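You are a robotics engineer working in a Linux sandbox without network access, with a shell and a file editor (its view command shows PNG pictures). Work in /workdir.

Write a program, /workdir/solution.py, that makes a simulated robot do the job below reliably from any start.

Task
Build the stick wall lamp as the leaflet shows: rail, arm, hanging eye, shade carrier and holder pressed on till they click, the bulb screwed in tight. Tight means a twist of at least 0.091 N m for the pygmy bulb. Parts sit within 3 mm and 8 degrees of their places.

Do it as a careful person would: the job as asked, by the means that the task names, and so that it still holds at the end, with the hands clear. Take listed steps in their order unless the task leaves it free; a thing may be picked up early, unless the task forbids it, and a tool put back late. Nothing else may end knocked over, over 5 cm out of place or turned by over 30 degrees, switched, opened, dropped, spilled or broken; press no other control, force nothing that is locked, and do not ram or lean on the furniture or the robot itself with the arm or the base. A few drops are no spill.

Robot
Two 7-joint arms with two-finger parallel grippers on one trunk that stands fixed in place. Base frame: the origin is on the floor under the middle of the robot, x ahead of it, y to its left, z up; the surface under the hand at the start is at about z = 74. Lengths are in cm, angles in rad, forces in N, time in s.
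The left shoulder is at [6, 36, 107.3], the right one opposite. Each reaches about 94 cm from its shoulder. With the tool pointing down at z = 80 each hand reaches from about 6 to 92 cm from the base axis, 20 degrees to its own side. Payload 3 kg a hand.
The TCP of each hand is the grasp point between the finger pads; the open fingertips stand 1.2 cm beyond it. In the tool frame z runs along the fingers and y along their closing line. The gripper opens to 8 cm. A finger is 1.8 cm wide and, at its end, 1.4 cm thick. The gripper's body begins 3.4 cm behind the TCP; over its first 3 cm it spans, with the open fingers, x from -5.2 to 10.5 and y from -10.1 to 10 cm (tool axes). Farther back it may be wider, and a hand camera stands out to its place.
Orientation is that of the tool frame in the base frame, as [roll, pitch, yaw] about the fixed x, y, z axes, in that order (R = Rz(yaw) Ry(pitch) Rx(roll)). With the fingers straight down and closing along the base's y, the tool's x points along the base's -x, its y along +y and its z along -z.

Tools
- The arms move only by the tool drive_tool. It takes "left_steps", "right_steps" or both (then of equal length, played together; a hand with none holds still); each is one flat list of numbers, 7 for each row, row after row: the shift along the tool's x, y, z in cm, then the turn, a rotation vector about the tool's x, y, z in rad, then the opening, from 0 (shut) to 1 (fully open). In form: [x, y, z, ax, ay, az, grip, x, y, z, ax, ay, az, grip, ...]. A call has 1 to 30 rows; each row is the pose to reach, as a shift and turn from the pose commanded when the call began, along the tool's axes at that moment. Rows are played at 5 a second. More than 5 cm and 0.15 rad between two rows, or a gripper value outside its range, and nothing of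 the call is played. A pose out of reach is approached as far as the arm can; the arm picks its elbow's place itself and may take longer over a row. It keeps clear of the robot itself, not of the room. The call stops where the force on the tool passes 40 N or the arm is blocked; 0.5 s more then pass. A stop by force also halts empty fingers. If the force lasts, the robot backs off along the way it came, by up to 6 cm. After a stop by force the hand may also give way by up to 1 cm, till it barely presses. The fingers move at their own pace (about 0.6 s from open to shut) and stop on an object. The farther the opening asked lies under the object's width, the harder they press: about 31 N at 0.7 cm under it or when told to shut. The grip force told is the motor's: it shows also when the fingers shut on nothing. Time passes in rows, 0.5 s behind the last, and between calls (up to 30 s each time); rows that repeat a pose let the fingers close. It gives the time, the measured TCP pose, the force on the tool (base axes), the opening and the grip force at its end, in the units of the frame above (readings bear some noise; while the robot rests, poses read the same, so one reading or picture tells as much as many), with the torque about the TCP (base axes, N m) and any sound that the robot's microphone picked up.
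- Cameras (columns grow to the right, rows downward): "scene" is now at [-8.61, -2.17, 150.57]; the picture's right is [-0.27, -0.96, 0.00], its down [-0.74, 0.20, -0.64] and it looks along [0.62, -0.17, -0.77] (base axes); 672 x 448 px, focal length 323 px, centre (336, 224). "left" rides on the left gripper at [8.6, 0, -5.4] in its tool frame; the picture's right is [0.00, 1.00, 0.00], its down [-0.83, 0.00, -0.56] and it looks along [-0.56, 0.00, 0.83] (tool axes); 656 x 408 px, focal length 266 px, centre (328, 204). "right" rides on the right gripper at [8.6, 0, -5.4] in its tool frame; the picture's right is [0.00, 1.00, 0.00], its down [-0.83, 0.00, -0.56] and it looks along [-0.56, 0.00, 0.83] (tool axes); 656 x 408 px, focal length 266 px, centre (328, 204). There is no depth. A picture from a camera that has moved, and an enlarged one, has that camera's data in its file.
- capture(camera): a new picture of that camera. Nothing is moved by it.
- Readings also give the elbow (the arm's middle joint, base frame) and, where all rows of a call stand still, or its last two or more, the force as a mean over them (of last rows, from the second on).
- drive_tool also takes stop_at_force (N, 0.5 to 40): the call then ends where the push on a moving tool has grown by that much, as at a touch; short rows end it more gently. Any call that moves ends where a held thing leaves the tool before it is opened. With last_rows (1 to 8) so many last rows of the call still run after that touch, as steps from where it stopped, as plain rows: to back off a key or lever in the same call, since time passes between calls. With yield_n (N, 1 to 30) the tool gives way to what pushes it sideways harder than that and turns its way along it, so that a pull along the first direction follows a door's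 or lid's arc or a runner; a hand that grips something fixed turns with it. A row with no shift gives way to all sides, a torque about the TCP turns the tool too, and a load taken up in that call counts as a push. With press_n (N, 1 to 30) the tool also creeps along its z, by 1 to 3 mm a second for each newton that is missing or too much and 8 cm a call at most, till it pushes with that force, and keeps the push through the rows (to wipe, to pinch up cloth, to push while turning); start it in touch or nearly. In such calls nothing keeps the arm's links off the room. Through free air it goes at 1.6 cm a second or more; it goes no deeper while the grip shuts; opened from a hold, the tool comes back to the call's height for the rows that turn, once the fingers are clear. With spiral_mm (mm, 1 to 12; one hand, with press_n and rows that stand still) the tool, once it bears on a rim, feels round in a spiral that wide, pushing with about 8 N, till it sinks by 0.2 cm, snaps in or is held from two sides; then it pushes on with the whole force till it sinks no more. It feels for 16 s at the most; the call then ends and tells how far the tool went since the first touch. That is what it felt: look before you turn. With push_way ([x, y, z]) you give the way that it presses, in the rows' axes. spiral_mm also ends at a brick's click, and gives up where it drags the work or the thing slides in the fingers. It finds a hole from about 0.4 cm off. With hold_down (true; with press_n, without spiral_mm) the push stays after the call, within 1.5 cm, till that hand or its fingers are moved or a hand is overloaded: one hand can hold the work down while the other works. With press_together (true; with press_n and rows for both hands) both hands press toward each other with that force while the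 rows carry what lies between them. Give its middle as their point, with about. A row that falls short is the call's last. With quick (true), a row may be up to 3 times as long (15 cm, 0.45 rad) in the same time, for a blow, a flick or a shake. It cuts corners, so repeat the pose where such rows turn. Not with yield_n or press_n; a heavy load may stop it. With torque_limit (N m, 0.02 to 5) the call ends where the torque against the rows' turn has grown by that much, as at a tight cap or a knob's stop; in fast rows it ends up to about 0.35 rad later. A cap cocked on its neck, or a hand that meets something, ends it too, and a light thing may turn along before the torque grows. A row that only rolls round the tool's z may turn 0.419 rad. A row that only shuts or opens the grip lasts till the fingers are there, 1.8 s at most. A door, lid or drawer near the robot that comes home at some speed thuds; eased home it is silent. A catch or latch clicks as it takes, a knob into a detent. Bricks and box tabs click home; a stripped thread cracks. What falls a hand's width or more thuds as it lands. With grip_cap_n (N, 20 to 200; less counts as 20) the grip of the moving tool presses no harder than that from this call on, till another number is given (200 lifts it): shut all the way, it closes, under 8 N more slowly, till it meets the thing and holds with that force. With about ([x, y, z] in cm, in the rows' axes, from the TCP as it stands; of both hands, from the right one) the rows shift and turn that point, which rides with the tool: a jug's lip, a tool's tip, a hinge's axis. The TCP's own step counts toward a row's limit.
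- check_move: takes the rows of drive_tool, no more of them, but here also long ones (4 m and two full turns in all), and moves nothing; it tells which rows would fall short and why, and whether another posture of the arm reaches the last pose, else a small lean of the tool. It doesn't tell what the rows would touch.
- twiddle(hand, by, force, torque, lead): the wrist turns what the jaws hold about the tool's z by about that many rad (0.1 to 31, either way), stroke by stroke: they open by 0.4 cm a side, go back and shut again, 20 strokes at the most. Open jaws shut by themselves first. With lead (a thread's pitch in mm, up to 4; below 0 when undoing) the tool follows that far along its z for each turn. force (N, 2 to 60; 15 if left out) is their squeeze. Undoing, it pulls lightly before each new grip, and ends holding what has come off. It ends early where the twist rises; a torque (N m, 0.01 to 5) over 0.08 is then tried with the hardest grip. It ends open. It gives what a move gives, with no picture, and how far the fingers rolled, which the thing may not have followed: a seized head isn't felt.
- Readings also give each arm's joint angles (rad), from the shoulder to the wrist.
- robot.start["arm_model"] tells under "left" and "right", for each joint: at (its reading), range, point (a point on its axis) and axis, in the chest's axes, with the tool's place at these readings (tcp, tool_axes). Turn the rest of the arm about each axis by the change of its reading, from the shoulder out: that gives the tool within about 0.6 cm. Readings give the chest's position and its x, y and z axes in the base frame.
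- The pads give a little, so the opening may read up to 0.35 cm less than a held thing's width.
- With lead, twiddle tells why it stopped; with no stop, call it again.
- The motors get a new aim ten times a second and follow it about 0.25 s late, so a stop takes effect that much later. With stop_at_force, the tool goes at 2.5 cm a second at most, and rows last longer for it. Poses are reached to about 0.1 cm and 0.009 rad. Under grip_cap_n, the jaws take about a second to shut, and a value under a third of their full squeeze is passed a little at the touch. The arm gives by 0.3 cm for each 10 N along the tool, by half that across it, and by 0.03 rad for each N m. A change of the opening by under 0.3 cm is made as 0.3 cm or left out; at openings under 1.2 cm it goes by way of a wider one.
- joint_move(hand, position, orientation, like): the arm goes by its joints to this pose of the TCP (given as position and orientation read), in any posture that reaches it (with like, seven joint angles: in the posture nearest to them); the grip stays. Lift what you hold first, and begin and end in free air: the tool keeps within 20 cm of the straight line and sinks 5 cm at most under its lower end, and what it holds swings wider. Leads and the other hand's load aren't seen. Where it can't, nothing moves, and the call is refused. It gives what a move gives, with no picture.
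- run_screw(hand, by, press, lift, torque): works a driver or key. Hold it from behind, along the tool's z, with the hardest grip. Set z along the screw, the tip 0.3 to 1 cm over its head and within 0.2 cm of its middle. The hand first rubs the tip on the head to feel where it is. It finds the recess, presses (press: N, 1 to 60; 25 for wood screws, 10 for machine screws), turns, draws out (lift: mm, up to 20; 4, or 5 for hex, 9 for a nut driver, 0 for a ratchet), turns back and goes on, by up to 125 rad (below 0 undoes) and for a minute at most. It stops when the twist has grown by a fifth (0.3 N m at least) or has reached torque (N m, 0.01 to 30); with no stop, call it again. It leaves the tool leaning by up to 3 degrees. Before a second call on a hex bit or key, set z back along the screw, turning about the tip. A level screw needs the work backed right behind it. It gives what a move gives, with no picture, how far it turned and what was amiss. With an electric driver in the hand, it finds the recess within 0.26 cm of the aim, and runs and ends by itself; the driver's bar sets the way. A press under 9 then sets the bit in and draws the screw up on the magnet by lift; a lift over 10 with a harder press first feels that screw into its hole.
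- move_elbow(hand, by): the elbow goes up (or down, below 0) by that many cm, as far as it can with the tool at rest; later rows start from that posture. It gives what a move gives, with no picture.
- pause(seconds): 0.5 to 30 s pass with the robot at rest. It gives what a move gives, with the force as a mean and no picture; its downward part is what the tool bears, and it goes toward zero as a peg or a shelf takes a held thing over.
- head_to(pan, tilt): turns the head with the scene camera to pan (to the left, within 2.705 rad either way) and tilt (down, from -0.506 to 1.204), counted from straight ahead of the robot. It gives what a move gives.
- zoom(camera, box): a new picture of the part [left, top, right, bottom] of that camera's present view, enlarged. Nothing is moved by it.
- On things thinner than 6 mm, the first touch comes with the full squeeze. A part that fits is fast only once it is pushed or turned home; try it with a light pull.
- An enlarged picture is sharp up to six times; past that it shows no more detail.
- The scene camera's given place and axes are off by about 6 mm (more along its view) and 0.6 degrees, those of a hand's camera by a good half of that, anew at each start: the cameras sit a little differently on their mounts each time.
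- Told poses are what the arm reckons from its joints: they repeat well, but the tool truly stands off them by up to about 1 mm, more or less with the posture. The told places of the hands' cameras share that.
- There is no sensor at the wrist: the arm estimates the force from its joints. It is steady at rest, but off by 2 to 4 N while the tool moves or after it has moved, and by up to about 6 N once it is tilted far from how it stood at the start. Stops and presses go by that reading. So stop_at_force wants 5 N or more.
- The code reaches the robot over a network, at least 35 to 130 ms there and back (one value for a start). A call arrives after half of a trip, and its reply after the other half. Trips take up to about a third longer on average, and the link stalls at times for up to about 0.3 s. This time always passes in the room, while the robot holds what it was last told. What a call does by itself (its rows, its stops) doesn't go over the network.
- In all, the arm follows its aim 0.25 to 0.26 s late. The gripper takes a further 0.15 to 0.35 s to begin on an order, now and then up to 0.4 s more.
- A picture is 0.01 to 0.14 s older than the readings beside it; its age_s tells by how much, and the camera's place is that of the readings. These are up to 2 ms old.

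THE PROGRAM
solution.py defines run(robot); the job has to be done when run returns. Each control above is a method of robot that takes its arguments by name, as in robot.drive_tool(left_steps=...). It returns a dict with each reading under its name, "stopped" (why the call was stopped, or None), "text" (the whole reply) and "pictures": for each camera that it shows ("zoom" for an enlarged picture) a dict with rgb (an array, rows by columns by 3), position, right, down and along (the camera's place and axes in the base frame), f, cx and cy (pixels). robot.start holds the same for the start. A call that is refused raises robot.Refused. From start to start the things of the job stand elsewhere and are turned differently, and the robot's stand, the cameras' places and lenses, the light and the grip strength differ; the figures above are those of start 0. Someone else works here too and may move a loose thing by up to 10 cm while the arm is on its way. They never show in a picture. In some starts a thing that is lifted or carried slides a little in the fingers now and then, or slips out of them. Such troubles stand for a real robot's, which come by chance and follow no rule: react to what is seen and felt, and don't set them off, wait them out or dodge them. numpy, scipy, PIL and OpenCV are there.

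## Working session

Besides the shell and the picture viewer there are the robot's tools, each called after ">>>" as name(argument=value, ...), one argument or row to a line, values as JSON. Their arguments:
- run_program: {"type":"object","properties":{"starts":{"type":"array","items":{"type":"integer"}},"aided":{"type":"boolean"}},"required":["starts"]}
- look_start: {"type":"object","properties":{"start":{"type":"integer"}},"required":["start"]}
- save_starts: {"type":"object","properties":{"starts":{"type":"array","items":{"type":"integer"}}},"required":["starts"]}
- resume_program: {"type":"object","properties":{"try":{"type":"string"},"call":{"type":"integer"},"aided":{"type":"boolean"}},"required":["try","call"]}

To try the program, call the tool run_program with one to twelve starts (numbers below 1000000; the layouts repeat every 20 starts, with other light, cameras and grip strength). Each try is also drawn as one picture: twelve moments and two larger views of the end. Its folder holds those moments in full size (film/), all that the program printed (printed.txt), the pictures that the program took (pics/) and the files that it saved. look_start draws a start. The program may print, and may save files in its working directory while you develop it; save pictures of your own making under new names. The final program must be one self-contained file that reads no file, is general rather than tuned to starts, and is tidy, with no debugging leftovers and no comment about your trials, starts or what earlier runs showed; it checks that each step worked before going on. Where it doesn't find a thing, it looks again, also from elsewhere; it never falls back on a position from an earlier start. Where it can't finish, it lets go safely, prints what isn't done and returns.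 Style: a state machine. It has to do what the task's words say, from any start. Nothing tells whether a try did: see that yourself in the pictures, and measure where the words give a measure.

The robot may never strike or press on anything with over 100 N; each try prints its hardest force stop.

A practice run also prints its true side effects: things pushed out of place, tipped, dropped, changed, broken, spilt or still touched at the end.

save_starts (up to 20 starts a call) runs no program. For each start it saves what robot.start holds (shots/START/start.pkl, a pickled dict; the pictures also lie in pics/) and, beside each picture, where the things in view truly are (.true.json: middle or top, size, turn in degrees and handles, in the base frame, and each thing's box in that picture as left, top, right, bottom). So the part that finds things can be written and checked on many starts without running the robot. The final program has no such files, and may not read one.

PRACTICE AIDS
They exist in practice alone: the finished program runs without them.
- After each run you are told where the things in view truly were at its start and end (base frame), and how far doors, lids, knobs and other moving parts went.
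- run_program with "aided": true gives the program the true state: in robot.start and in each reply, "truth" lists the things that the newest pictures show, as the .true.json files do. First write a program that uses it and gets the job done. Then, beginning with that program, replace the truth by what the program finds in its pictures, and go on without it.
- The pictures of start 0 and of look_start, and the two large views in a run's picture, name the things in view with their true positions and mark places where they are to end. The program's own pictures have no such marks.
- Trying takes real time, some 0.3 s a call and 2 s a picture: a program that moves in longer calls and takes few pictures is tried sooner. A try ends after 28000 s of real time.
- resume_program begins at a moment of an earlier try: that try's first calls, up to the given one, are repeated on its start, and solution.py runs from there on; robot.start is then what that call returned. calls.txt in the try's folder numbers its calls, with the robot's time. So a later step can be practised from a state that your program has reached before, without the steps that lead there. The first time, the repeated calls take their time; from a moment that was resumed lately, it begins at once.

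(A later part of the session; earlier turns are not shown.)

```bash
cd /workdir; cat src/f_job.py
```

```text
# ---------------------------------------------------------------------------- the job

@dataclass(eq=False)
class Item:
    """A part that lies about, on its stand or not."""
    kind: Kind
    pose: np.ndarray
    stored: bool

    def body(self, play=(0,) * 6):
        return Body(self.kind.stored if self.stored else self.kind.shape, self.pose, play)


@dataclass(eq=False)
class Progress:
    """What is known of the work so far."""
    step: int = 0
    plate: np.ndarray = None
    lamp: Shape = PLATE.shape
    items: list = field(default_factory=list)
    stands: list = field(default_factory=list)
    item: Item = None
    worker: str = "left"
    grasp: np.ndarray = None
    tries: int = 0


LEVEL_PLAY = (1, 1, 0.03, 0, 0, 0.2)


class Job:
    """The state machine.  Each state is a method that returns the next one."""

    def __init__(self, robot):
        self.link = Link(robot)
        self.hands = {side: Hand(self.link, side) for side in ("left", "right")}
        self.now = Progress()

    def run(self):
        state = self.survey
        while state:
            state = state()

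    # ---- helpers

    @property
    def kind(self):
        return STEPS[self.now.step][0]

    @property
    def home(self):
        return self.now.plate @ pose(STEPS[self.now.step][1])

    @property
    def worker(self):
        return self.hands[self.now.worker]

    def other(self, hand):
        return self.hands["right" if hand.side == "left" else "left"]

    def obstacles(self, but=None):
        now = self.now
        bodies = [item.body() for item in now.items if item is not but] + now.stands
        bodies += [Body(GLASS, item.pose) for item in now.items if item.kind is BULB and item is not but]
        return bodies + ([Body(now.lamp, now.plate)] if now.plate is not None else [])

    def route(self, hand, goal, margin):
        """Stops on a way up, across and down, as low as the things about allow; None if there is none."""
        points = surface_points(hand_boxes(hand.gap), 1.5)
        if hand.load:
            points = np.vstack([points, apply(hand.load.pose, surface_points(hand.load.shape.corners))])
        bodies, partner = self.obstacles(), [self.other(hand).body()]

        def room(at):
            cloud = apply(at, points)
            return min(clearance(cloud, bodies, margin + 0.1), clearance(cloud, partner, margin + 1.1) - 1)

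        def free(a, b, least):
            count = 2 + int(apart(a, b)[0] + 12 * apart(a, b)[1])
            return all(room(between(a, b, share)) > least for share in np.linspace(0, 1, count))

        start = hand.tool
        for height in np.arange(max(start[2, 3], goal[2, 3]), 48, 1.5):
            stops = [raised(end, height - end[2, 3]) for end in (start, goal)]
            if abs(hand.swing(start) - hand.swing(goal)) > 2.4:
                stops.insert(1, tool_pose((stops[0] + stops[1])[:3, 3] / 2, PI / 2 - 0.6 * hand.sign))
            if all(free(a, b, margin) for a, b in zip(stops, stops[1:])):
                if free(start, stops[0], min(room(start), 0.6) - 0.3) and free(stops[-1], goal, 0.3):
                    return stops
                break
        return None

    def follow(self, hand, stops, goal):
        for stop in stops:
            if apart(stop, hand.tool)[0] > 0.3 or apart(stop, hand.tool)[1] > 0.02:
                hand.go(stop)
        if apart(goal, hand.tool)[0] > 0.3:
            hand.go(goal, 2.0)

    def travel(self, hand, goal, margin=2.0):
        stops = self.route(hand, goal, margin)
        if stops is None:
            raise Trouble(f"no free way for the {hand.side} hand")
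        self.follow(hand, stops, goal)

    def travel_to_any(self, hand, goals, margin=2.0):
        """Goes to the first of the goals that can be reached.  Tells whether there was one."""
        for goal in goals:
            stops = self.route(hand, goal, margin)
            if stops is not None and hand.reaches(*stops, goal):
                self.follow(hand, stops, goal)
                return True
        return False

    def park(self, hand):
        self.travel(hand, tool_pose((-26 * hand.sign, -4, 30), PI / 2 - 0.6 * hand.sign))

    def settle(self):
        self.link("pause", seconds=0.6)

    def scan(self, hand):
        """Wide views of this hand's half of the board, which also calibrate its camera."""
        told, views = [], []
        tallest = max([b.pose[2, 3] + b.shape.high[2] for b in self.obstacles()], default=0)
        distance = 29 + 1.25 * max(0, tallest - 12)
        for x, turn, pitch in ((23, 0.0, 0.0), (23, 0.8, 0.15), (13, -0.5, 0.6), (18, -1.4, 0.1)):
            goals = (hand.facing((-x * hand.sign, 0, 0), distance, PI / 2 + turn * share * hand.sign, pitch - less)
                     for less, share in ((0, 1), (0.2, 1), (0.2, 0.7), (0.4, 1), (0.4, 0.7), (-0.2, 1), (-0.2, 0.7)))
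            if not self.travel_to_any(hand, goals):
                continue
            self.settle()
            picture = self.link("capture", camera=hand.side)["pictures"][hand.side]
            view = hand.view(picture)
            if register(view, rough=not views):
                told.append(camera_pose(picture))
                views.append(view)
                hand.board, hand.offset, misfit = calibrate(told, [v.camera for v in views], hand.board)
        if len(views) < 3:
            raise Trouble("the board's grid was not made out")
        log('calib', hand.side, len(views), to_vector(hand.board), to_vector(hand.offset), misfit)
        if misfit > 12:
            raise Trouble("the views of the board disagree")
        return views

    def twins(self, item):
        """The poses that a rough look cannot tell from the item's."""
        middle = pose(item.kind.shape.middle * (1, 1, 0))
        flips = (0, PI) if item.kind.turns == 1 else (0,)
        return [item.pose @ middle @ flat(0, 0, 0, flip) @ inverse(middle) for flip in flips]

    def pin_down(self, views, item, reach, flips=True):
        """The best fit of an item to the views."""
        shape = item.body().shape
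        turn = min(0.4, 2 * reach / np.linalg.norm((shape.high - shape.low)[:2]))
        fits = [locate(views, Body(shape, start, LEVEL_PLAY), (reach, reach, 0, 0, 0, turn))
                for start in (self.twins(item) if flips else [item.pose])]
        return max(fits, key=lambda fit: fit.support)

    def plan_grasp(self, item):
        """The hand and the grasp, in the part's frame, that leave the most room at both ends."""
        kind, options = item.kind, []
        hand = self.worker
        points = surface_points(hand_boxes(min(OPEN, kind.width + 2 * kind.room))[:6])
        bodies = self.obstacles(item)
        for k, pitch in itertools.product(range(kind.grips), (0, 0.15, -0.15, 0.3, -0.3, 0.45, -0.45)):
            grasp = tool_pose(kind.grip, 2 * PI * k / kind.grips, pitch)
            home = self.nearest_home(item.pose)
            ends = (item.pose @ grasp, home @ grasp)
            swings = np.array([hand.swing(end) for end in ends])
            if np.abs(swings).max() < 2.0:
                room = min(clearance(apply(raised(end, up), points), bodies, 1.6) for end in ends for up in (0, 2, 4))
                options.append((4 * room - 3 * abs(pitch) - 0.5 * np.abs(swings - 0.8).mean(), room, grasp, ends))
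        for _, room, grasp, ends in sorted(options, key=lambda option: -option[0])[:6]:
            if room > 0.3 and hand.reaches(*ends):
                log('grasp', hand.side, 'room', room, 'swing', hand.swing(ends[0]), 'tilt', np.arccos(min(1, -grasp[2, 2])))
                return grasp
        raise Trouble(f"no free grasp on the {kind.name}")

    def nearest_home(self, at):
        homes = [self.home @ flat(0, 0, 0, 2 * PI * k / self.kind.turns) for k in range(self.kind.turns)]
        return min(homes, key=lambda home: apart(home, at)[1])

    def fit_region(self):
        """Points that bound what has to be seen to fit the present part."""
        r = self.kind.sight
        if self.kind is ARM:
            return apply(self.home, box(-4, 3, -2, 2, 0, 11))
        return apply(self.home, box(-r, r, -0.5 * r, 0.5 * r, -1, 3.5))

    def post_watcher(self, work):
        """Puts the free hand where its camera sees the place from the far side."""
        hand = self.other(self.worker)
        spot = self.fit_region().mean(0)
        points = surface_points(hand_boxes(hand.gap), 1.5)
        busy = Body(Shape(blanks=hand_boxes(OPEN)), raised(work, self.kind.entry + 0.7))
        rise = 0.45 if spot[2] < 8 else 0.22
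        goals = (hand.facing(spot, distance, PI / 2 - hand.sign * (PI / 2 - aside), rise + lift - 0.97)
                 for distance, aside, lift in itertools.product((25, 30, 34), (0.55, 0.3, 0.8, 0.0), (0, 0.2)))
        free = (goal for goal in goals if clearance(apply(goal, points), self.obstacles()) > 2.5
                and clearance(apply(goal, points), [busy], 6) > 4)
        if not self.travel_to_any(hand, free):
            raise Trouble("no place for the watching hand")

    def sight_lamp(self, views, reach, fixed=()):
        axes = pose(self.home[:3, 3])
        lamp = Body(self.now.lamp, self.now.plate, (1, 1, 0.1, 0.003, 0.003, 0.2), axes)
        return locate(views, lamp, (reach, reach, 0, 0, 0, reach / 8), fixed)

    def measure(self):
        """Fits the held part and the lamp to the pictures of both hands.  Tells whether both were seen."""
        hand = self.worker
        self.settle()
        tool = hand.tool
        held = Body(hand.load.shape, tool @ hand.load.pose, (1, 0.1, 1, 0.01, 0.3, 0.3) if self.kind.grips > 4 else (1, 0.1, 1, 0.004, 0.3, 0.003), tool)
        region = np.vstack([self.fit_region(), apply(held.pose, box(*np.c_[held.shape.low, held.shape.high].ravel()).clip(None, (9, 9, 4)))])
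        own, far = views = [hand.look(region), self.other(hand).look(region)]
        far.blockers.append(hand.body())
        own.blockers.append(self.other(hand).body())
        lamp = self.sight_lamp(views, 0.6, [held])
        far.play = (0.15, 0.15, 0.15, 0.003, 0.003, 0.003)
        refine(views, [lamp], [held], (0.25, 0.15, 0.1))
        far.play = (0,) * 6
        held = locate(views, held, (0.6, 0, 0.6, 0, 0.12, 0), [lamp])
        far.play = (0.05, 0.05, 0.05, 0.002, 0.002, 0.002)
        refine(views, [lamp, held], (), (0.1, 0.07, 0.05))
        show(self.kind.name, views, [lamp, held])
        log('measure: slid', to_vector(inverse(tool) @ held.pose @ inverse(hand.load.pose)), 'sup %.2f/%.0f' % (held.support, held.seen),
            'lamp', to_vector(lamp.pose), 'sup %.2f/%.0f' % (lamp.support, lamp.seen))
        if min(held.support, lamp.support) < 0.35:
            return False
        hand.load.pose = inverse(tool) @ held.pose
        self.now.plate = lamp.pose
        return True

    def seat_pose(self):
        """The tool pose that has the held part in its place."""
        hand = self.worker
        return self.nearest_home(hand.tool @ hand.load.pose) @ inverse(hand.load.pose)

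    def offset(self):
        """Where the held part stands from its place."""
        at = self.worker.tool @ self.worker.load.pose
        return to_vector(inverse(self.nearest_home(at)) @ at)

    # ---- states

    def survey(self):
        """Finds the board, calibrates the hand cameras and finds the plate and the parts."""
        now = self.now
        board = find_board(self.link("capture", camera="scene")["pictures"]["scene"])
        if board is None:
            raise Trouble("the board was not found")
        for hand in self.hands.values():
            hand.board = board
        views = []
        for hand in self.hands.values():
            self.park(self.other(hand))
            views += self.scan(hand)
        volume = carve(views)
        now.items = []
        dump('scan', views)
        options = []
        for kind in [PLATE] + list(dict(STEPS)):
            found = match(volume, kind.stored, flat(0, 0, kind.stand_z))
            for score, at in found:
                if score > found[0][0] - 0.2:
                    fit = self.pin_down(views, Item(kind, at, True), 0.5)
                    options.append((score + fit.support, Item(kind, fit.pose, True)))
                    log(kind.name, '%.2f %.2f' % (score, fit.support), to_vector(fit.pose)[[0, 1, 5]])
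        wanted = [PLATE] + [kind for kind, _ in STEPS]
        for merit, item in sorted(options, key=lambda option: -option[0]):
            if item.kind in wanted and all(apart(item.pose, other.pose)[0] > 3 for other in now.items):
                wanted.remove(item.kind)
                now.items.append(item)
        plate = next(item for item in now.items if item.kind is PLATE)
        now.items.remove(plate)
        now.plate = plate.pose
        return self.approach

    def approach(self):
        """Goes over the next part and looks at it closely."""
        now, kind = self.now, self.kind
        log('=====', kind.name, self.link.readings['t'])
        item = now.item = min((i for i in now.items if i.kind is kind), key=lambda i: -i.pose[1, 3])
        side = "left" if item.pose[0, 3] < now.plate[0, 3] else "right"
        if side != now.worker:
            self.park(self.worker)
        now.worker = side
        now.grasp = self.plan_grasp(item)
        hand = self.worker
        hand.set_gap(kind.width + 2 * kind.room)
        self.travel(hand, raised(item.pose @ now.grasp, 4), 1.2)
        self.post_watcher(self.nearest_home(item.pose) @ now.grasp)
        self.settle()
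        shape = item.body().shape
        view = hand.look(apply(item.pose, box(*np.c_[shape.low - 0.8, shape.high + 0.8].ravel())))
        fit = self.pin_down([view], item, 0.5, False)
        show(kind.name, [view], [fit])
        log('sight', to_vector(fit.pose), fit.support)
        item.pose = fit.pose
        return self.pick

    def pick(self):
        now, kind, hand = self.now, self.kind, self.worker
        item = now.item
        goal = item.pose @ now.grasp
        hand.go(raised(goal, 3))
        if hand.feel(goal[:3, 3] - hand.tool[:3, 3], 8, 0.5):
            raise Trouble(f"the fingers met something at the {kind.name}")
        hand.set_gap(0, kind.squeeze)
        log('gap', hand.gap, 'at', to_vector(inverse(goal) @ hand.tool))
        if abs(hand.gap - kind.width) > 0.25:
            raise Trouble(f"the fingers did not close on the {kind.name}")
        hand.load = Body(kind.shape, inverse(hand.tool) @ item.pose)
        hand.load.pose[1, 3] = 0
        now.items.remove(item)
        if item.stored and kind.stand:
            now.stands.append(Body(Shape(blanks=kind.stand), item.pose))
        hand.go(raised(hand.tool, 3.5), 1.0)
        return self.carry

    def carry(self):
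        self.travel(self.worker, raised(self.seat_pose(), self.kind.entry + self.kind.hover), 1.0)
        return self.align

    def align(self):
        hand, kind = self.worker, self.kind
        for _ in range(3):
            if not self.measure():
                raise Trouble("not seen")
            off = self.offset()
            log('off', off)
            if off[2] > kind.entry + 3:
                hand.go(raised(self.seat_pose(), off[2]), 0.5)
                hand.feel(np.array([0, 0, kind.entry + 1.0 - off[2]]), 6, 0.5)
                continue
            hand.go(raised(self.seat_pose(), kind.entry + 0.35), 0.5)
            if np.abs(off[:2]).max() < 0.3 and np.abs(off[3:]).max() < 0.03:
                break
        return self.insert

    def insert(self):
        """Lowers the part till it is in its place or something stops it twice at the same height."""
        hand, kind = self.worker, self.kind
        log('before', self.offset())
        height = np.inf
        while height - self.offset()[2] > 0.08 and self.offset()[2] > (0.2 if kind.clicks else 0.06):
            height = self.offset()[2]
            way = self.seat_pose()[:3, 3] - hand.tool[:3, 3]
            met = hand.feel(way * (1 + 0.2 / np.linalg.norm(way)), 6, 0.2)
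            log('in', met, self.offset(), hand.link.readings[hand.side + '_force'], self.link.clicks)
        return self.press if kind.clicks else self.steady if kind is BULB else self.release

    def press(self):
        """Pushes in short strokes till the part is down and has clicked."""
        hand = self.worker
        clicks, start, rest = self.link.clicks, hand.tool, hand.push
        depth = self.offset()[2] + 0.45
        for _ in range(8):
            error = self.seat_pose()[:3, 3] - hand.tool[:3, 3]
            met = hand.feel(np.r_[0.7 * error[:2], -depth], min(36 - hand.push + rest, 30), 0.1)
            log('press', met, self.offset(), hand.link.readings[hand.side + '_force'], self.link.clicks)
            if met or hand.push > 33 or self.link.clicks > clicks and self.offset()[2] < 0.2:
                break
            depth = 0.25
        hand.relax()
        log('relaxed', self.offset(), hand.link.readings[hand.side + '_force'])
        return self.release

    def release(self):
        now, hand, kind = self.now, self.worker, self.kind
        home = self.nearest_home(hand.tool @ hand.load.pose)
        hand.set_gap(kind.width + 0.8)
        hand.load = None
        hand.go(raised(hand.tool, 3.5), 1.0)
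        self.settle()
        region = self.fit_region()
        own, far = views = [hand.look(region), self.other(hand).look(region)]
        far.blockers.append(hand.body())
        part = Body(kind.shape, home, (.3, .3, 1, .05, .05, .1))
        lamp = self.sight_lamp(views, 0.6, [part])
        far.play = (0.15, 0.15, 0.15, 0.003, 0.003, 0.003)
        refine(views, [lamp], [part], (0.25, 0.15, 0.1))
        far.play = (0,) * 6
        part.pose = lamp.pose @ inverse(now.plate) @ home
        part = locate(views, part, (.2, .2, .8, 0, 0, 0), [lamp])
        refine(views, [lamp, part], (), (0.1, 0.07, 0.05))
        now.plate = lamp.pose
        show(kind.name + ' done', views, [lamp, part])
        log('placed', to_vector(inverse(self.nearest_home(part.pose)) @ part.pose), 'sup %.2f' % part.support, 'lamp', to_vector(lamp.pose), '%.2f' % lamp.support)
        now.lamp = now.lamp.joined(kind.shape, inverse(now.plate) @ self.nearest_home(part.pose), kind is BRACE)
        now.step += 1
        return self.approach if now.step < len(STEPS) else self.finish

    def steady(self):
        """The free hand takes the holder from the side, so that no joint of the lamp bears the twist."""
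        hand = self.other(self.worker)
        barrel = apply(self.now.plate, HOLDER_BARREL)
        hand.set_gap(6)
        points = surface_points(hand_boxes(hand.gap), 1.5)
        for aside, pitch in itertools.product((0.3, 0.0, 0.6, -0.3), (-PI / 2, -1.35)):
            goal = tool_pose(barrel, PI / 2 - hand.sign * (PI / 2 - aside), pitch)
            way = [goal @ pose((0, 0, -back)) for back in (16, 4, 0)]
            if all(clearance(apply(stop, points), self.obstacles()) > 0.4 for stop in way) and hand.reaches(*way):
                break
        else:
            raise Trouble("the holder cannot be reached from the side")
        log('steady', aside, pitch)
        self.travel(hand, way[0])
        hand.go(way[1])
        self.settle()
        view = hand.look(apply(self.now.plate, box(-8, 0, -4, 4, 7, 18)))
        view.blockers.append(self.worker.body())
        lamp = self.sight_lamp([view], 0.3)
        shift = apply(lamp.pose, HOLDER_BARREL) - barrel
        log('shift', shift, lamp.support)
        show('steady', [view], [lamp])
        if lamp.support > 0.45:
            goal[:3, 3] += goal[:3, 1] * (goal[:3, 1] @ shift)
        if hand.feel(goal[:3, 3] - hand.tool[:3, 3], 8, 0.5):
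            raise Trouble("the fingers met something at the holder")
        hand.set_gap(HOLDER.width + 0.7)
        hand.set_gap(0, 20)
        log('gap', hand.gap)
        if abs(hand.gap - HOLDER.width) > 0.25:
            raise Trouble("the fingers did not close on the holder")
        return self.tighten

    def tighten(self):
        hand, holding = self.worker, self.other(self.worker)
        for by in (20, 2):
            r = self.link("twiddle", hand=hand.side, by=by, force=15, torque=0.2, lead=2.8)
            log('twiddle', r['stopped'], r['fingers rolled'], r['strokes'])
        hand.aim = hand.reading()
        hand.load = None
        hand.set_gap(5)
        hand.go(raised(hand.tool, 4), 1.0)
        log('hold', holding.link.readings[holding.side + '_force'], to_vector(inverse(self.now.plate) @ holding.tool))
        met = holding.feel(np.array([0, 0, -0.25]), 5, 0.05)
        log('hold', met, holding.link.readings[holding.side + '_force'], to_vector(inverse(self.now.plate) @ holding.tool))
        holding.set_gap(HOLDER.width + 0.5, 20)
        holding.set_gap(6)
        holding.go(holding.tool @ pose((0, 0, -16)), 1.5)
        self.now.lamp = self.now.lamp.joined(GLASS, pose(STEPS[self.now.step][1]))
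        self.now.step += 1
        return self.approach

    def finish(self):
        for hand in self.hands.values():
            self.park(hand)


def run(robot):
    Job(robot).run()
```

```bash
cd /workdir; cat dev/build.py dev/dbg.py dev/tl.py dev/ed.py dev/last.sh dev/ov.py dev/t16.py; nproc; free -g; ls runs | tail -30
```

```text
import sys,glob,base64,zlib
src=''.join(open(f).read() for f in sorted(glob.glob('/workdir/src/[a-z]_*.py')))
dbg=open('/workdir/dev/dbg.py').read()
for a in sys.argv[1:]:
    if a.endswith('.pkl'): dbg=dbg.replace('RESUME = None','RESUME = %r'%base64.b64encode(zlib.compress(open(a,'rb').read())))
    elif a.endswith('.py'): dbg+=open(a).read()
open('/workdir/solution.py','w').write(src+dbg)


# ======================= development hooks
import pickle, base64, zlib, time, sys, traceback
np.set_printoptions(precision=3, suppress=True, linewidth=200)
_N = [0]; _CALLS = [0]
def dump(n, views): pickle.dump([dict(rgb=v.rgb.astype(np.uint8), f=v.f, cx=v.centre[0], cy=v.centre[1], C=v.camera, bl=[(b.shape.source, b.pose) for b in v.blockers]) for v in views], open('d%03d_%s.pkl' % (_CALLS[0], n), 'wb'))
def log(*a): print(*a)
def _overlay(view, bodies):
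    im = np.ascontiguousarray(view.rgb.astype(np.uint8))
    for b in bodies:
        P, px, n, sc, L = visible_edges(view, b, [o for o in bodies if o is not b])
        if not len(P): continue
        off, cl = nearest_edges(view, px, n, max(1.5, 0.06 * np.median(sc)))
        for p, o, c, s in zip(px, off, cl, sc):
            col = (0, 0, 255) if c > .3 and abs(o / s) < .03 else (255, 0, 0) if c > .3 else (255, 0, 255)
            cv2.circle(im, tuple(int(x) for x in (p - .5) * 16), 14, col, -1, cv2.LINE_AA, 4)
    return im[::-1, ::-1]
def show(name, views, bodies):
    _N[0] += 1
    cv2.imwrite('o%02d_%s.jpg' % (_N[0], name.replace(' ', '_')), np.hstack([_overlay(v, bodies) for v in views])[..., ::-1], [1, 92])
_KINDS = {k.name: k for k in [PLATE] + [s[0] for s in STEPS]}
class _P(pickle.Pickler):
    def persistent_id(self, o):
        if isinstance(o, Kind): return ('k', o.name)
        if isinstance(o, Shape):
            for k in _KINDS.values():
                if o is k.shape: return ('s', k.name)
            return ('n', o.source)
        if isinstance(o, (Body, Item, Progress)):
            return ('o', type(o).__name__, id(o), dict(o.__dict__))
class _U(pickle.Unpickler):
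    seen = {}
    def persistent_load(self, p):
        if p[0] == 'k': return _KINDS[p[1]]
        if p[0] == 's': return _KINDS[p[1]].shape
        if p[0] == 'n': return Shape(*p[1])
        if p[2] not in self.seen:
            cls = globals()[p[1]]; o = cls.__new__(cls)
            if p[1] == 'Progress': o.__init__()
            o.__dict__.update(p[3]); self.seen[p[2]] = o
        return self.seen[p[2]]
_TRUE = {}; _BUSY = [""]
_call0 = Link.__call__
def _call(self, control, **a):
    _CALLS[0] += 1
    r = _call0(self, control, **a)
    for t in r.get('truth', []):
        old = _TRUE.setdefault(t['name'], [])
        d = lambda o: np.abs(np.r_[np.subtract(o['centre'], t['centre']) / 0.45, ((o['yaw'] - t['yaw'] + 180) % 360 - 180) / 4.5, (o['tilt'] - t['tilt']) / 4.5]).max()
        if not any(d(o) < 1 for o in old):
            if len(old) >= 1 + ('brace' in t['name']) and t['name'].split()[-1] not in _BUSY[0]:
                print('   CHANGE call', _CALLS[0], t['name'], t['centre'], t['yaw'], t['tilt'], 'was', old[-1]['centre'], old[-1]['yaw'], old[-1]['tilt'])
            old.append(t)
    if r.get('heard'): print('   heard', r['heard'])
    if r.get('stopped') and 'changed by as much' not in r['stopped']: print('   stopped', r['stopped'][:250])
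    if control == 'check_move' and 'short' in r['text']: print('   check', r['text'][28:260])
    return r
Link.__call__ = _call
_go0 = Hand.go
def _go(self, goal, *a, **k):
    try: return _go0(self, goal, *a, **k)
    except Trouble as t:
        if 'short' in str(t):
            print('   short', to_vector(goal), self.link.readings[self.side + '_joint angles']); self.reaches(goal)
        raise
Hand.go = _go
def _wrap(name):
    f = getattr(Job, name)
    def g(self):
        d = dict(state=name, now=self.now, calls=_CALLS[0], clicks=self.link.clicks, hands={s: {k: v for k, v in h.__dict__.items() if k not in ('link', 'lens')} for s, h in self.hands.items()})
        with open('st_%03d_%d_%s.pkl' % (_CALLS[0], self.now.step, name), 'wb') as fh: _P(fh).dump(d)
        _BUSY[0] = self.kind.name if self.now.step < len(STEPS) and name not in ('survey', 'approach', 'search') else ''
        return f(self)
    g.__name__ = name
    setattr(Job, name, g)
_src = [n for n in Job.__dict__ if callable(Job.__dict__[n])]
for _n in _src[_src.index('survey'):]:
    if Job.__dict__[_n].__code__.co_argcount == 1: _wrap(_n)
def tru(link, *names):
    out = {}
    for cam in ('scene', 'left', 'right'):
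        r = _call0(link, 'capture', camera=cam); _CALLS[0] += 1
        for t in r.get('truth', []): out[t['name'] + str(round(t['centre'][0]) if 'brace' in t['name'] else '')] = t
    print('  TRUE', '; '.join('%s %s y%s t%s z%s' % (n.split()[-1], t['centre'][:2], t['yaw'], t['tilt'], t['foot_top_z'][0]) for n, t in out.items() if not names or any(x in n for x in names)))
RESUME = None
def run(robot):
    import io
    t0 = time.time()
    if RESUME:
        d = _U(io.BytesIO(zlib.decompress(base64.b64decode(RESUME)))).load()
        pics = {s: dict(rgb=np.zeros((408, 656, 3), np.uint8), f=266.2, cx=328, cy=204, position=[0, 0, 0], right=[1, 0, 0], down=[0, 1, 0], along=[0, 0, 1]) for s in ('left', 'right')}
        st = dict(robot.start if 'left_position' in robot.start else robot.pause(seconds=0.5)); st['pictures'] = pics
        class R:
            start = st
            def __getattr__(s, n): return getattr(robot, n)
        job = Job(R()); job.now = d['now']; _CALLS[0] = d['calls'] + ('left_position' not in robot.start); job.link.clicks = d['clicks']
        for s, h in job.hands.items(): h.__dict__.update(d['hands'][s])
        first = getattr(job, d['state']); real = job.survey
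        def once():
            job.survey = real
            return first()
        job.survey = once
    else:
        job = Job(robot)
    try: job.run()
    except Exception: traceback.print_exc(file=sys.stdout, limit=-3)
    print('-' * 1600)
    print('real time %.0f cpu %.0f' % (time.time() - t0, time.process_time()))
import sys,pickle,glob,time
for f in sorted(glob.glob('/workdir/src/[a-z]_*.py')): exec(compile(open(f).read(),f,'exec'))
np.set_printoptions(precision=3,suppress=True,linewidth=170)
def row(ims):
    H=max(i.shape[0] for i in ims)
    return np.hstack([np.pad(i,((0,H-i.shape[0]),(0,4),(0,0))) for i in ims])
def put(ims,name,cols=None):
    if cols: ims=[row(ims[i:i+cols]) for i in range(0,len(ims),cols)]
    W=max(i.shape[1] for i in ims)
    cv2.imwrite('/workdir/v/'+name,np.vstack([np.pad(i,((0,4),(0,W-i.shape[1]),(0,0))) for i in ims])[...,::-1])
def overlay(view,bodies,fixed=(),k=1.0,crop=False):
    im=cv2.resize(view.rgb.astype(np.uint8),None,fx=k,fy=k,interpolation=cv2.INTER_CUBIC); A=[]
    for b in bodies:
        P,px,n,sc,L=visible_edges(view,b,[o for o in (*bodies,*fixed) if o is not b])
        if not len(P): continue
        off,cl=nearest_edges(view,px,n,max(1.5,0.06*np.median(sc))); A.append(px*k)
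        for p,o,c,s in zip(px,off,cl,sc):
            col=(0,0,255) if c>.3 and abs(o/s)<.025 else (255,0,0) if c>.3 else (255,0,255)
            cv2.circle(im,tuple(int(x) for x in (p*k-.5)*16),16,col,-1,cv2.LINE_AA,4)
    if crop and A:
        A=np.vstack(A); lo=np.maximum(A.min(0)-20,0).astype(int); hi=(A.max(0)+20).astype(int); im=im[lo[1]:hi[1],lo[0]:hi[0]]
    return np.ascontiguousarray(im[::-1,::-1])
def sub(f,a,b,n=1):
    f='/workdir/src/'+f; s=open(f).read(); assert s.count(a)>=1,(f,a); assert n is None or s.count(a)==n,(f,a,s.count(a)); open(f,'w').write(s.replace(a,b))
#!/bin/bash
cat $(ls -d /workdir/runs/* | tail -${1:-1} | head -1)/printed.txt | grep -v '^ *$' | cut -c1-230
import sys,cv2,glob,numpy as np
run=sys.argv[1]; run=glob.glob('/workdir/runs/%s*'%run)[0]; sc=float(sys.argv[2])
ims=[cv2.resize(cv2.imread(glob.glob(run+'/o%02d_*'%int(n))[0]),None,fx=sc,fy=sc,interpolation=cv2.INTER_AREA) for n in sys.argv[3:]]
rows=[];cur=[]
for i in ims:
    if cur and sum(x.shape[1] for x in cur)+i.shape[1]>1700: rows.append(np.hstack(cur));cur=[]
    cur.append(i)
rows.append(np.hstack(cur)); W=max(r.shape[1] for r in rows)
cv2.imwrite('/workdir/v/a.png',np.vstack([np.pad(r,((0,2),(0,W-r.shape[1]),(0,0))) for r in rows]))
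exec(open('/workdir/dev/tl.py').read())
import json
from PIL import Image
def load(f):
    d=json.load(open(f[:-4]+'.json')); d['rgb']=np.array(Image.open(f).convert('RGB')); return d
run=sys.argv[1]
sc=sorted(glob.glob(run+'/pics/*scene.png'))[-1]
B=find_board(load(sc)); print(to_vector(B))
ims=[]
for f in sorted(glob.glob(run+'/pics/*_right.png')+glob.glob(run+'/pics/*_left.png')):
    if '000_' in f: continue
    p=load(f); c=inverse(B)@camera_pose(p)
    v=View(p,c); ok=register(v); print(f[-14:],ok,to_vector(v.camera@inverse(c)))
    ims.append(overlay(v,[Body(BOARD_RIM,np.eye(4))],k=0.6))
put(ims,'a.png',4)
2
               total        used        free      shared  buff/cache   available
Mem:               3           0           3           0           0           3
Swap:              0           0           0
014_start0
015_start0
016_start0
017_start0
018_start0
019_start0
020_start0
021_start0
022_start0
023_start0
024_start0
025_start0
026_start1
026_start2
026_start3
026_start4
026_start5
026_start6
027_start1
027_start10
027_start11
027_start12
027_start13
027_start2
027_start3
027_start4
027_start6
027_start7
027_start8
027_start9
```

View /workdir/start0/pics/000_scene.png

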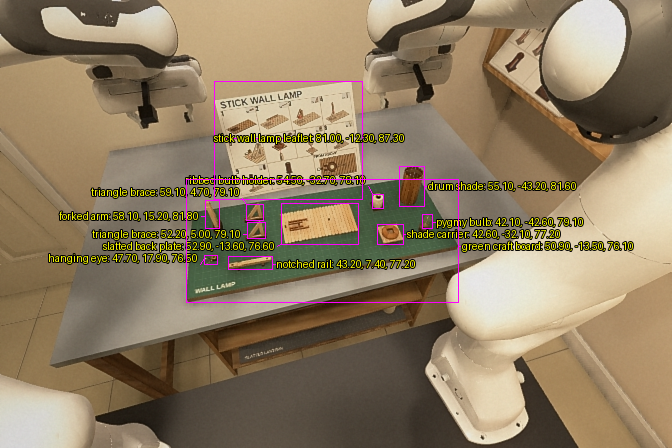

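```bash
cd /workdir; ls runs/027_start2 | head -100 | tr '\n' ' '; echo; ls runs/027_start2/film; cat runs/027_start2/printed.txt | grep -v '^ *$' | cut -c1-200 | head -150
```

```text
calls.txt d044_scan.pkl film film.png o01_rail.jpg o02_rail.jpg o03_rail_done.jpg o04_brace.jpg o05_brace.jpg o06_brace_done.jpg o07_brace.jpg o08_brace.jpg o09_brace_done.jpg o10_arm.jpg o11_arm.jpg o12_arm_done.jpg o13_hanging_eye.jpg o14_hanging_eye.jpg o15_hanging_eye_done.jpg o16_shade_carrier.jpg o17_shade_carrier.jpg o18_shade_carrier_done.jpg o19_holder.jpg o20_holder.jpg o21_holder_done.jpg o22_bulb.jpg o23_bulb.jpg o24_steady.jpg o25_shade.jpg o26_shade.jpg o27_shade.jpg o28_shade_done.jpg pics printed.txt solution.py st_000_0_survey.pkl st_044_0_approach.pkl st_053_0_pick.pkl st_057_0_carry.pkl st_060_0_align.pkl st_064_0_insert.pkl st_065_0_press.pkl st_071_0_release.pkl st_076_1_approach.pkl st_085_1_pick.pkl st_089_1_carry.pkl st_091_1_align.pkl st_095_1_insert.pkl st_096_1_release.pkl st_101_2_approach.pkl st_108_2_pick.pkl st_112_2_carry.pkl st_114_2_align.pkl st_118_2_insert.pkl st_119_2_release.pkl st_124_3_approach.pkl st_133_3_pick.pkl st_137_3_carry.pkl st_139_3_align.pkl st_143_3_insert.pkl st_144_3_press.pkl st_147_3_release.pkl st_152_4_approach.pkl st_162_4_pick.pkl st_166_4_carry.pkl st_168_4_align.pkl st_172_4_insert.pkl st_173_4_press.pkl st_177_4_release.pkl st_182_5_approach.pkl st_193_5_pick.pkl st_197_5_carry.pkl st_199_5_align.pkl st_203_5_insert.pkl st_206_5_press.pkl st_209_5_release.pkl st_214_6_approach.pkl st_223_6_pick.pkl st_227_6_carry.pkl st_230_6_align.pkl st_234_6_insert.pkl st_236_6_press.pkl st_238_6_release.pkl st_243_7_approach.pkl st_251_7_pick.pkl st_255_7_carry.pkl st_258_7_align.pkl st_262_7_insert.pkl st_263_7_steady.pkl st_273_7_tighten.pkl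 st_281_8_approach.pkl st_290_8_pick.pkl st_294_8_carry.pkl st_296_8_align.pkl st_305_8_insert.pkl st_306_8_release.pkl st_311_9_finish.pkl 
00_0s.png
01_18s.png
02_40s.png
03_77s.png
04_100s.png
05_128s.png
06_150s.png
07_194s.png
08_240s.png
09_299s.png
10_413s.png
11_488s.png
   check row 2, 3 (row 2: the arm is stretched; short by 2.1 cm and 0.244 rad; no clear posture reaches the last pose from here; it does with the tool turned by [-0.279, -0.436, 0.0] rad about the bas
calib left 4 [ 59.926 -14.894  75.928   0.002   0.001  -1.629] [-0.038  0.432  0.133  0.006  0.     0.001] 1.0792903722251905
calib right 4 [ 59.796 -14.884  75.975   0.001   0.     -1.63 ] [ 0.146  0.169 -0.731  0.001 -0.006  0.001] 1.8283963633082474
back plate 0.96 0.56 [-0.012  1.988 -0.   ]
rail 0.98 0.64 [-20.494  -8.512  -0.001]
brace 0.97 0.76 [-18.496   0.48   -0.002]
brace 0.83 0.80 [-18.504   7.493   0.   ]
arm 0.92 0.55 [-29.001   5.992  -0.   ]
arm 0.73 0.17 [28.661 -7.219 -1.518]
hanging eye 0.96 0.77 [-29.994  -4.501   0.003]
hanging eye 0.89 0.34 [-20.806   0.474  -3.121]
hanging eye 0.86 0.41 [-29.987  -4.501  -3.136]
hanging eye 0.85 0.27 [-16.628   0.479  -3.046]
shade carrier 0.98 0.66 [18.998 -7.488 -1.57 ]
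shade carrier 0.85 0.18 [29.536  5.02  -0.164]
holder 0.98 0.58 [18.992  4.488  0.011]
holder 0.90 0.18 [29.725 -7.465  0.243]
holder 0.84 0.19 [-28.932   5.415  -1.766]
bulb 0.98 0.71 [29.51  -7.505  0.115]
bulb 0.85 0.27 [-29.347   5.983  -1.701]
bulb 0.78 0.24 [18.968  4.446 -3.013]
shade 0.77 0.42 [29.517  5.485 -0.03 ]
===== rail 49.6
grasp left room 1.6 swing 0.97169260596612 tilt 0.3000000000000005
sight [-20.528  -8.529   0.801   0.      0.     -0.001] 0.8727272517193698
gap 0.91 at [ 0.023  0.003 -0.039  0.004 -0.002 -0.001]
measure: slid [-0.137  0.084  0.074 -0.001 -0.005 -0.001] sup 0.71/33 lamp [ 0.201  1.92   0.026 -0.    -0.003 -0.002] sup 0.70/115
off [-0.061  0.137  1.856  0.001 -0.002  0.002]
before [ 0.053  0.063  1.276  0.001 -0.002  0.002]
in False [-0.013  0.002  0.086  0.003 -0.002  0.002] [0.1, -0.5, 6.7] 0
press False [-0.002  0.024  0.066  0.004 -0.004  0.001] [-2.8, 1.9, 14.9] 0
press False [ 0.007  0.058  0.066  0.006 -0.004  0.001] [-4.2, 3.1, 18.6] 0
press False [ 0.058  0.085  0.037  0.009 -0.006  0.002] [-4.3, 3.1, 22.9] 0
press False [ 0.068  0.107  0.027  0.01  -0.007  0.004] [-6.2, 4.6, 26.5] 0
   heard snap
press False [ 0.046  0.079 -0.092  0.013 -0.011  0.002] [-5.1, 3.8, 28.4] 1
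relaxed [ 0.057  0.067 -0.082  0.011 -0.011  0.003] [1.0, -1.0, 2.2]
placed [0.001 0.01  0.013 0.013 0.    0.   ] sup 0.82 lamp [ 0.085  1.985  0.013 -0.001 -0.001 -0.   ] 0.74
===== brace 104.3
grasp left room 1.6 swing 0.9706184091368764 tilt 0.1499999999999988
sight [-18.467   7.488   0.023   0.      0.      0.002] 0.8165645218778772
gap 0.34 at [-0.029 -0.055  0.037  0.    -0.004  0.004]
measure: slid [ 0.027  0.063  0.047 -0.001 -0.002  0.001] sup 0.71/40 lamp [ 0.091  2.003  0.057  0.    -0.002 -0.   ] sup 0.71/197
off [-0.007  0.129  1.57   0.    -0.     0.001]
before [ 0.02   0.02   0.9    0.    -0.     0.001]
in False [ 0.031  0.01  -0.03   0.    -0.     0.001] [0.9, -1.0, 2.8] 1
placed [ 0.009  0.012 -0.018 -0.003  0.001 -0.006] sup 0.79 lamp [ 0.108  2.004  0.068  0.001 -0.002  0.   ] 0.74
===== brace 130.8
grasp left room 1.6 swing 0.9726829397956349 tilt 0.0
sight [-18.497   0.481   0.034   0.      0.      0.001] 0.8513099302545045
gap 0.34 at [-0.043  0.022 -0.001  0.     0.002 -0.001]
measure: slid [ 0.002  0.075  0.058  0.001 -0.004  0.   ] sup 0.75/40 lamp [ 0.103  1.985  0.035  0.002 -0.002  0.   ] sup 0.71/160
off [ 0.042  0.098  1.618 -0.001 -0.001  0.   ]
before [-0.032 -0.017  0.978 -0.001 -0.001  0.   ]
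in True [ 0.034  0.054 -0.042 -0.001 -0.001  0.   ] [-0.3, -0.3, 2.2] 1
placed [ 0.025  0.015 -0.017 -0.004  0.    -0.003] sup 0.74 lamp [ 0.078  2.015  0.056  0.002 -0.002  0.   ] 0.75
===== arm 154.5
grasp left room 1.6 swing 0.9710301744980137 tilt 0.0
sight [-29.02    6.015  -0.016   0.      0.      0.003] 0.8156197224666454
gap 1.82 at [-0.03   0.     0.068 -0.001 -0.     0.003]
measure: slid [-0.168  0.065 -0.099  0.002  0.021  0.   ] sup 0.75/57 lamp [ 0.06   2.019  0.161  0.002 -0.002 -0.   ] sup 0.68/124
off [ 0.006  0.08   7.49   0.002  0.02  -0.004]
before [ 0.021 -0.002  6.862  0.001 -0.002  0.003]
in False [ 0.006  0.053  0.091  0.    -0.     0.003] [-0.8, 1.1, 7.5] 1
press False [ 0.056  0.065  0.061  0.001 -0.001  0.003] [-1.7, 1.7, 14.7] 1
   heard snap
press False [ 0.066  0.076 -0.029  0.001  0.001  0.003] [-1.7, 2.1, 18.2] 2
relaxed [ 0.075  0.087 -0.009  0.001  0.001  0.003] [-0.1, -0.8, 1.7]
placed [-0.071 -0.009  0.002 -0.002  0.004 -0.011] sup 0.70 lamp [0.076 2.048 0.031 0.002 0.002 0.   ] 0.72
===== hanging eye 192.0
grasp left room 1.6 swing 0.9681149503549733 tilt 0.3000000000000005
sight [-30.021  -4.518   0.015   0.      0.     -0.001] 0.8003158727842592
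gap 1.09 at [-0.026 -0.013 -0.069  0.001 -0.001  0.003]
measure: slid [ 0.004  0.065 -0.024  0.    -0.011  0.   ] sup 0.79/20 lamp [ 0.1    2.015 -0.003  0.002 -0.    -0.001] sup 0.80/98
off [ 0.016  0.046  1.994 -0.001 -0.01   0.   ]
before [ 0.01  -0.051  1.202  0.002 -0.001 -0.001]
in True [-0.076  0.08   0.141  0.001 -0.001 -0.001] [0.6, -0.9, 2.3] 2
press False [ 0.015  0.089  0.112  0.003 -0.002  0.002] [-0.3, 2.8, 13.2] 2
press False [ 0.036  0.1    0.102  0.003 -0.003  0.002] [-1.5, 3.8, 17.2] 2
   heard snap
press False [ 0.011  0.07   0.023  0.004 -0.005  0.002] [-0.3, 2.3, 21.3] 3
relaxed [ 0.084  0.003  0.023  0.003 -0.004  0.002] [0.6, 0.1, 3.1]
placed [-0.031 -0.009  0.033  0.006  0.022 -0.003] sup 0.76 lamp [ 0.136  2.007  0.018 -0.002 -0.001 -0.003] 0.81
===== shade carrier 227.7
grasp right room 0.9363952787275354 swing 0.9715162173110903 tilt 0.1499999999999988
sight [19.009 -7.504  0.025 -0.    -0.    -1.571] 0.7490599301007744
gap 5.69 at [ 0.004  0.04  -0.032 -0.004  0.001 -0.003]
measure: slid [-0.007 -0.031  0.023  0.006  0.002 -0.   ] sup 0.79/97 lamp [ 0.21   2.071 -0.038  0.001 -0.    -0.002] sup 0.69/81
off [-0.043 -0.054  2.313  0.002  0.006  0.003]
before [0.025 0.001 1.573 0.002 0.006 0.003]
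in True [-0.062 -0.045  0.943  0.002  0.006  0.003] [-2.0, -0.3, 2.1] 3
in True [-0.085 -0.046  0.563  0.002  0.008  0.003] [0.3, 3.1, 0.4] 3
in True [-0.043 -0.013  0.553  0.002  0.006  0.003] [1.3, 0.2, 0.5] 3
press False [-0.159 -0.123  0.403 -0.     0.013  0.004] [-0.3, -0.9, 15.2] 3
   heard snap
press False [-0.04  -0.046 -0.007 -0.     0.011  0.004] [0.2, 0.8, 13.7] 4
relaxed [-0.021 -0.031  0.013  0.002  0.006  0.003] [1.4, 2.3, 0.5]
placed [ 0.059 -0.17  -0.    -0.001  0.01   0.002] sup 0.74 lamp [ 0.347  2.145 -0.022 -0.005  0.    -0.003] 0.68
===== holder 274.7
grasp right room 1.6 swing 0.19672711597572867 tilt 0.0
sight [19.037  4.497  0.135  0.     0.    -0.001] 0.7773405748853871
gap 2.91 at [-0.033 -0.058  0.016 -0.001 -0.003  0.   ]
measure: slid [-0.052 -0.053  0.025 -0.009 -0.     0.026] sup 0.70/35 lamp [ 0.186  2.14  -0.026 -0.001  0.001 -0.004] sup 0.65/157
off [ 0.108  0.102  1.892 -0.006  0.004 -0.023]
before [ 0.035  0.029  1.322 -0.003  0.001 -0.001]
in True [-0.04  -0.026  0.712 -0.003  0.001 -0.001] [0.0, 0.5, -0.5] 4
in True [-0.053  0.023  0.682 -0.003  0.001 -0.001] [-0.4, 0.3, 0.7] 4
   heard snap
press False [-0.081  0.063  0.062  0.001  0.003 -0.001] [-0.1, 0.9, 11.8] 5
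relaxed [-0.023  0.045  0.062 -0.003  0.001 -0.001] [0.7, 1.3, -0.1]
placed [ 0.    -0.005  0.06   0.003  0.006  0.012] sup 0.76 lamp [ 0.194  2.139 -0.018 -0.001 -0.001 -0.005] 0.66
===== bulb 311.7
grasp right room 1.6 swing 0.3002350907319076 tilt 0.0
sight [29.497 -7.495  0.013  0.     0.    -0.017] 0.7100857778579855
gap 2.42 at [ 0.064 -0.057  0.036  0.002  0.003  0.003]
measure: slid [ 0.049 -0.008  0.034 -0.003  0.005 -0.002] sup 0.66/18 lamp [ 0.212  2.162  0.022 -0.    -0.001 -0.006] sup 0.68/106
off [ 0.031 -0.036  2.586 -0.006  0.001  0.003]
before [ 0.081 -0.022  2.046  0.001 -0.004  0.004]
in False [-0.042  0.056 -0.084  0.002 -0.002  0.004] [-0.7, -0.2, 4.7] 5
steady 0.3 -1.5707963267948966
shift [-0.143 -0.097 -0.063] 0.6900520643653884
gap 2.91
   CHANGE call 274 slatted back plate [61.5, -15.1, 76.6] -101.0 0 was [61.8, -15.0, 76.6] -93.0 0
   CHANGE call 274 triangle brace [61.5, -9.0, 79.7] -101.0 0 was [61.0, -9.1, 79.7] -93.0 0
   CHANGE call 274 triangle brace [63.9, -9.4, 79.7] -101.0 0 was [61.5, -9.0, 79.7] -101.0 0
   CHANGE call 274 notched rail [61.8, -13.8, 77.0] -101.0 0 was [61.8, -13.8, 77.1] -93.0 0
   CHANGE call 274 forked arm [62.3, -11.2, 82.5] -101.0 0 was [62.1, -11.0, 82.6] -93.0 1
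   CHANGE call 274 hanging eye [63.6, -4.2, 77.1] -101.0 0 was [62.6, -4.1, 77.2] -94.0 0
   CHANGE call 274 shade carrier [62.3, -11.2, 88.5] -101.0 0 was [62.2, -11.1, 88.9] -93.0 1
   CHANGE call 274 ribbed bulb holder [62.3, -11.2, 91.1] -100.0 1 was [62.2, -11.2, 91.1] -93.0 0
   stopped the twist at the wrist rose to the torque asked for
twiddle the twist at the wrist rose to the torque asked for 9.338 7
   stopped the twist at the wrist rose to the torque asked for
twiddle the twist at the wrist rose to the torque asked for 0.035 2
hold [-1.6, -0.5, -2.3] [-3.991  0.02  15.597 -0.242  1.557  0.242]
hold True [-1.3, -0.5, -1.6] [-3.981  0.031 15.597 -0.243  1.557  0.242]
===== shade 435.5
grasp right room 1.6 swing 0.9411067876004768 tilt 0.0
sight [29.501  5.504 -0.001  0.     0.    -0.001] 0.6579860678419945
gap 5.62 at [ 0.01  -0.018  0.081  0.001 -0.001  0.001]
measure: slid [-0.018 -0.05  -0.059  0.001  0.005 -0.001] sup 0.69/217 lamp [ 0.004  1.8    0.04  -0.001 -0.004 -0.156] sup 0.58/160
off [ 0.287 -0.154 10.313  0.002 -0.001  0.156]
measure: slid [ 0.027  0.     0.046 -0.001 -0.005  0.001] sup 0.80/165 lamp [-0.011  1.812 -0.007 -0.001 -0.003 -0.157] sup 0.69/117
off [ 0.051  0.071  1.97  -0.     0.002  0.001]
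before [-0.073  0.074  1.291 -0.     0.002  0.001]
in True [0.024 0.003 0.001 0.001 0.002 0.001] [0.8, 1.8, 0.7] 5
placed [ 0.021 -0.019  0.007  0.001  0.004 -0.007] sup 0.79 lamp [-0.018  1.785  0.002 -0.001 -0.001 -0.158] 0.68
--------------------------------------------------------------------------------------------------------------------------------------------------------------------------------------------------------
real time 600 cpu 38
```

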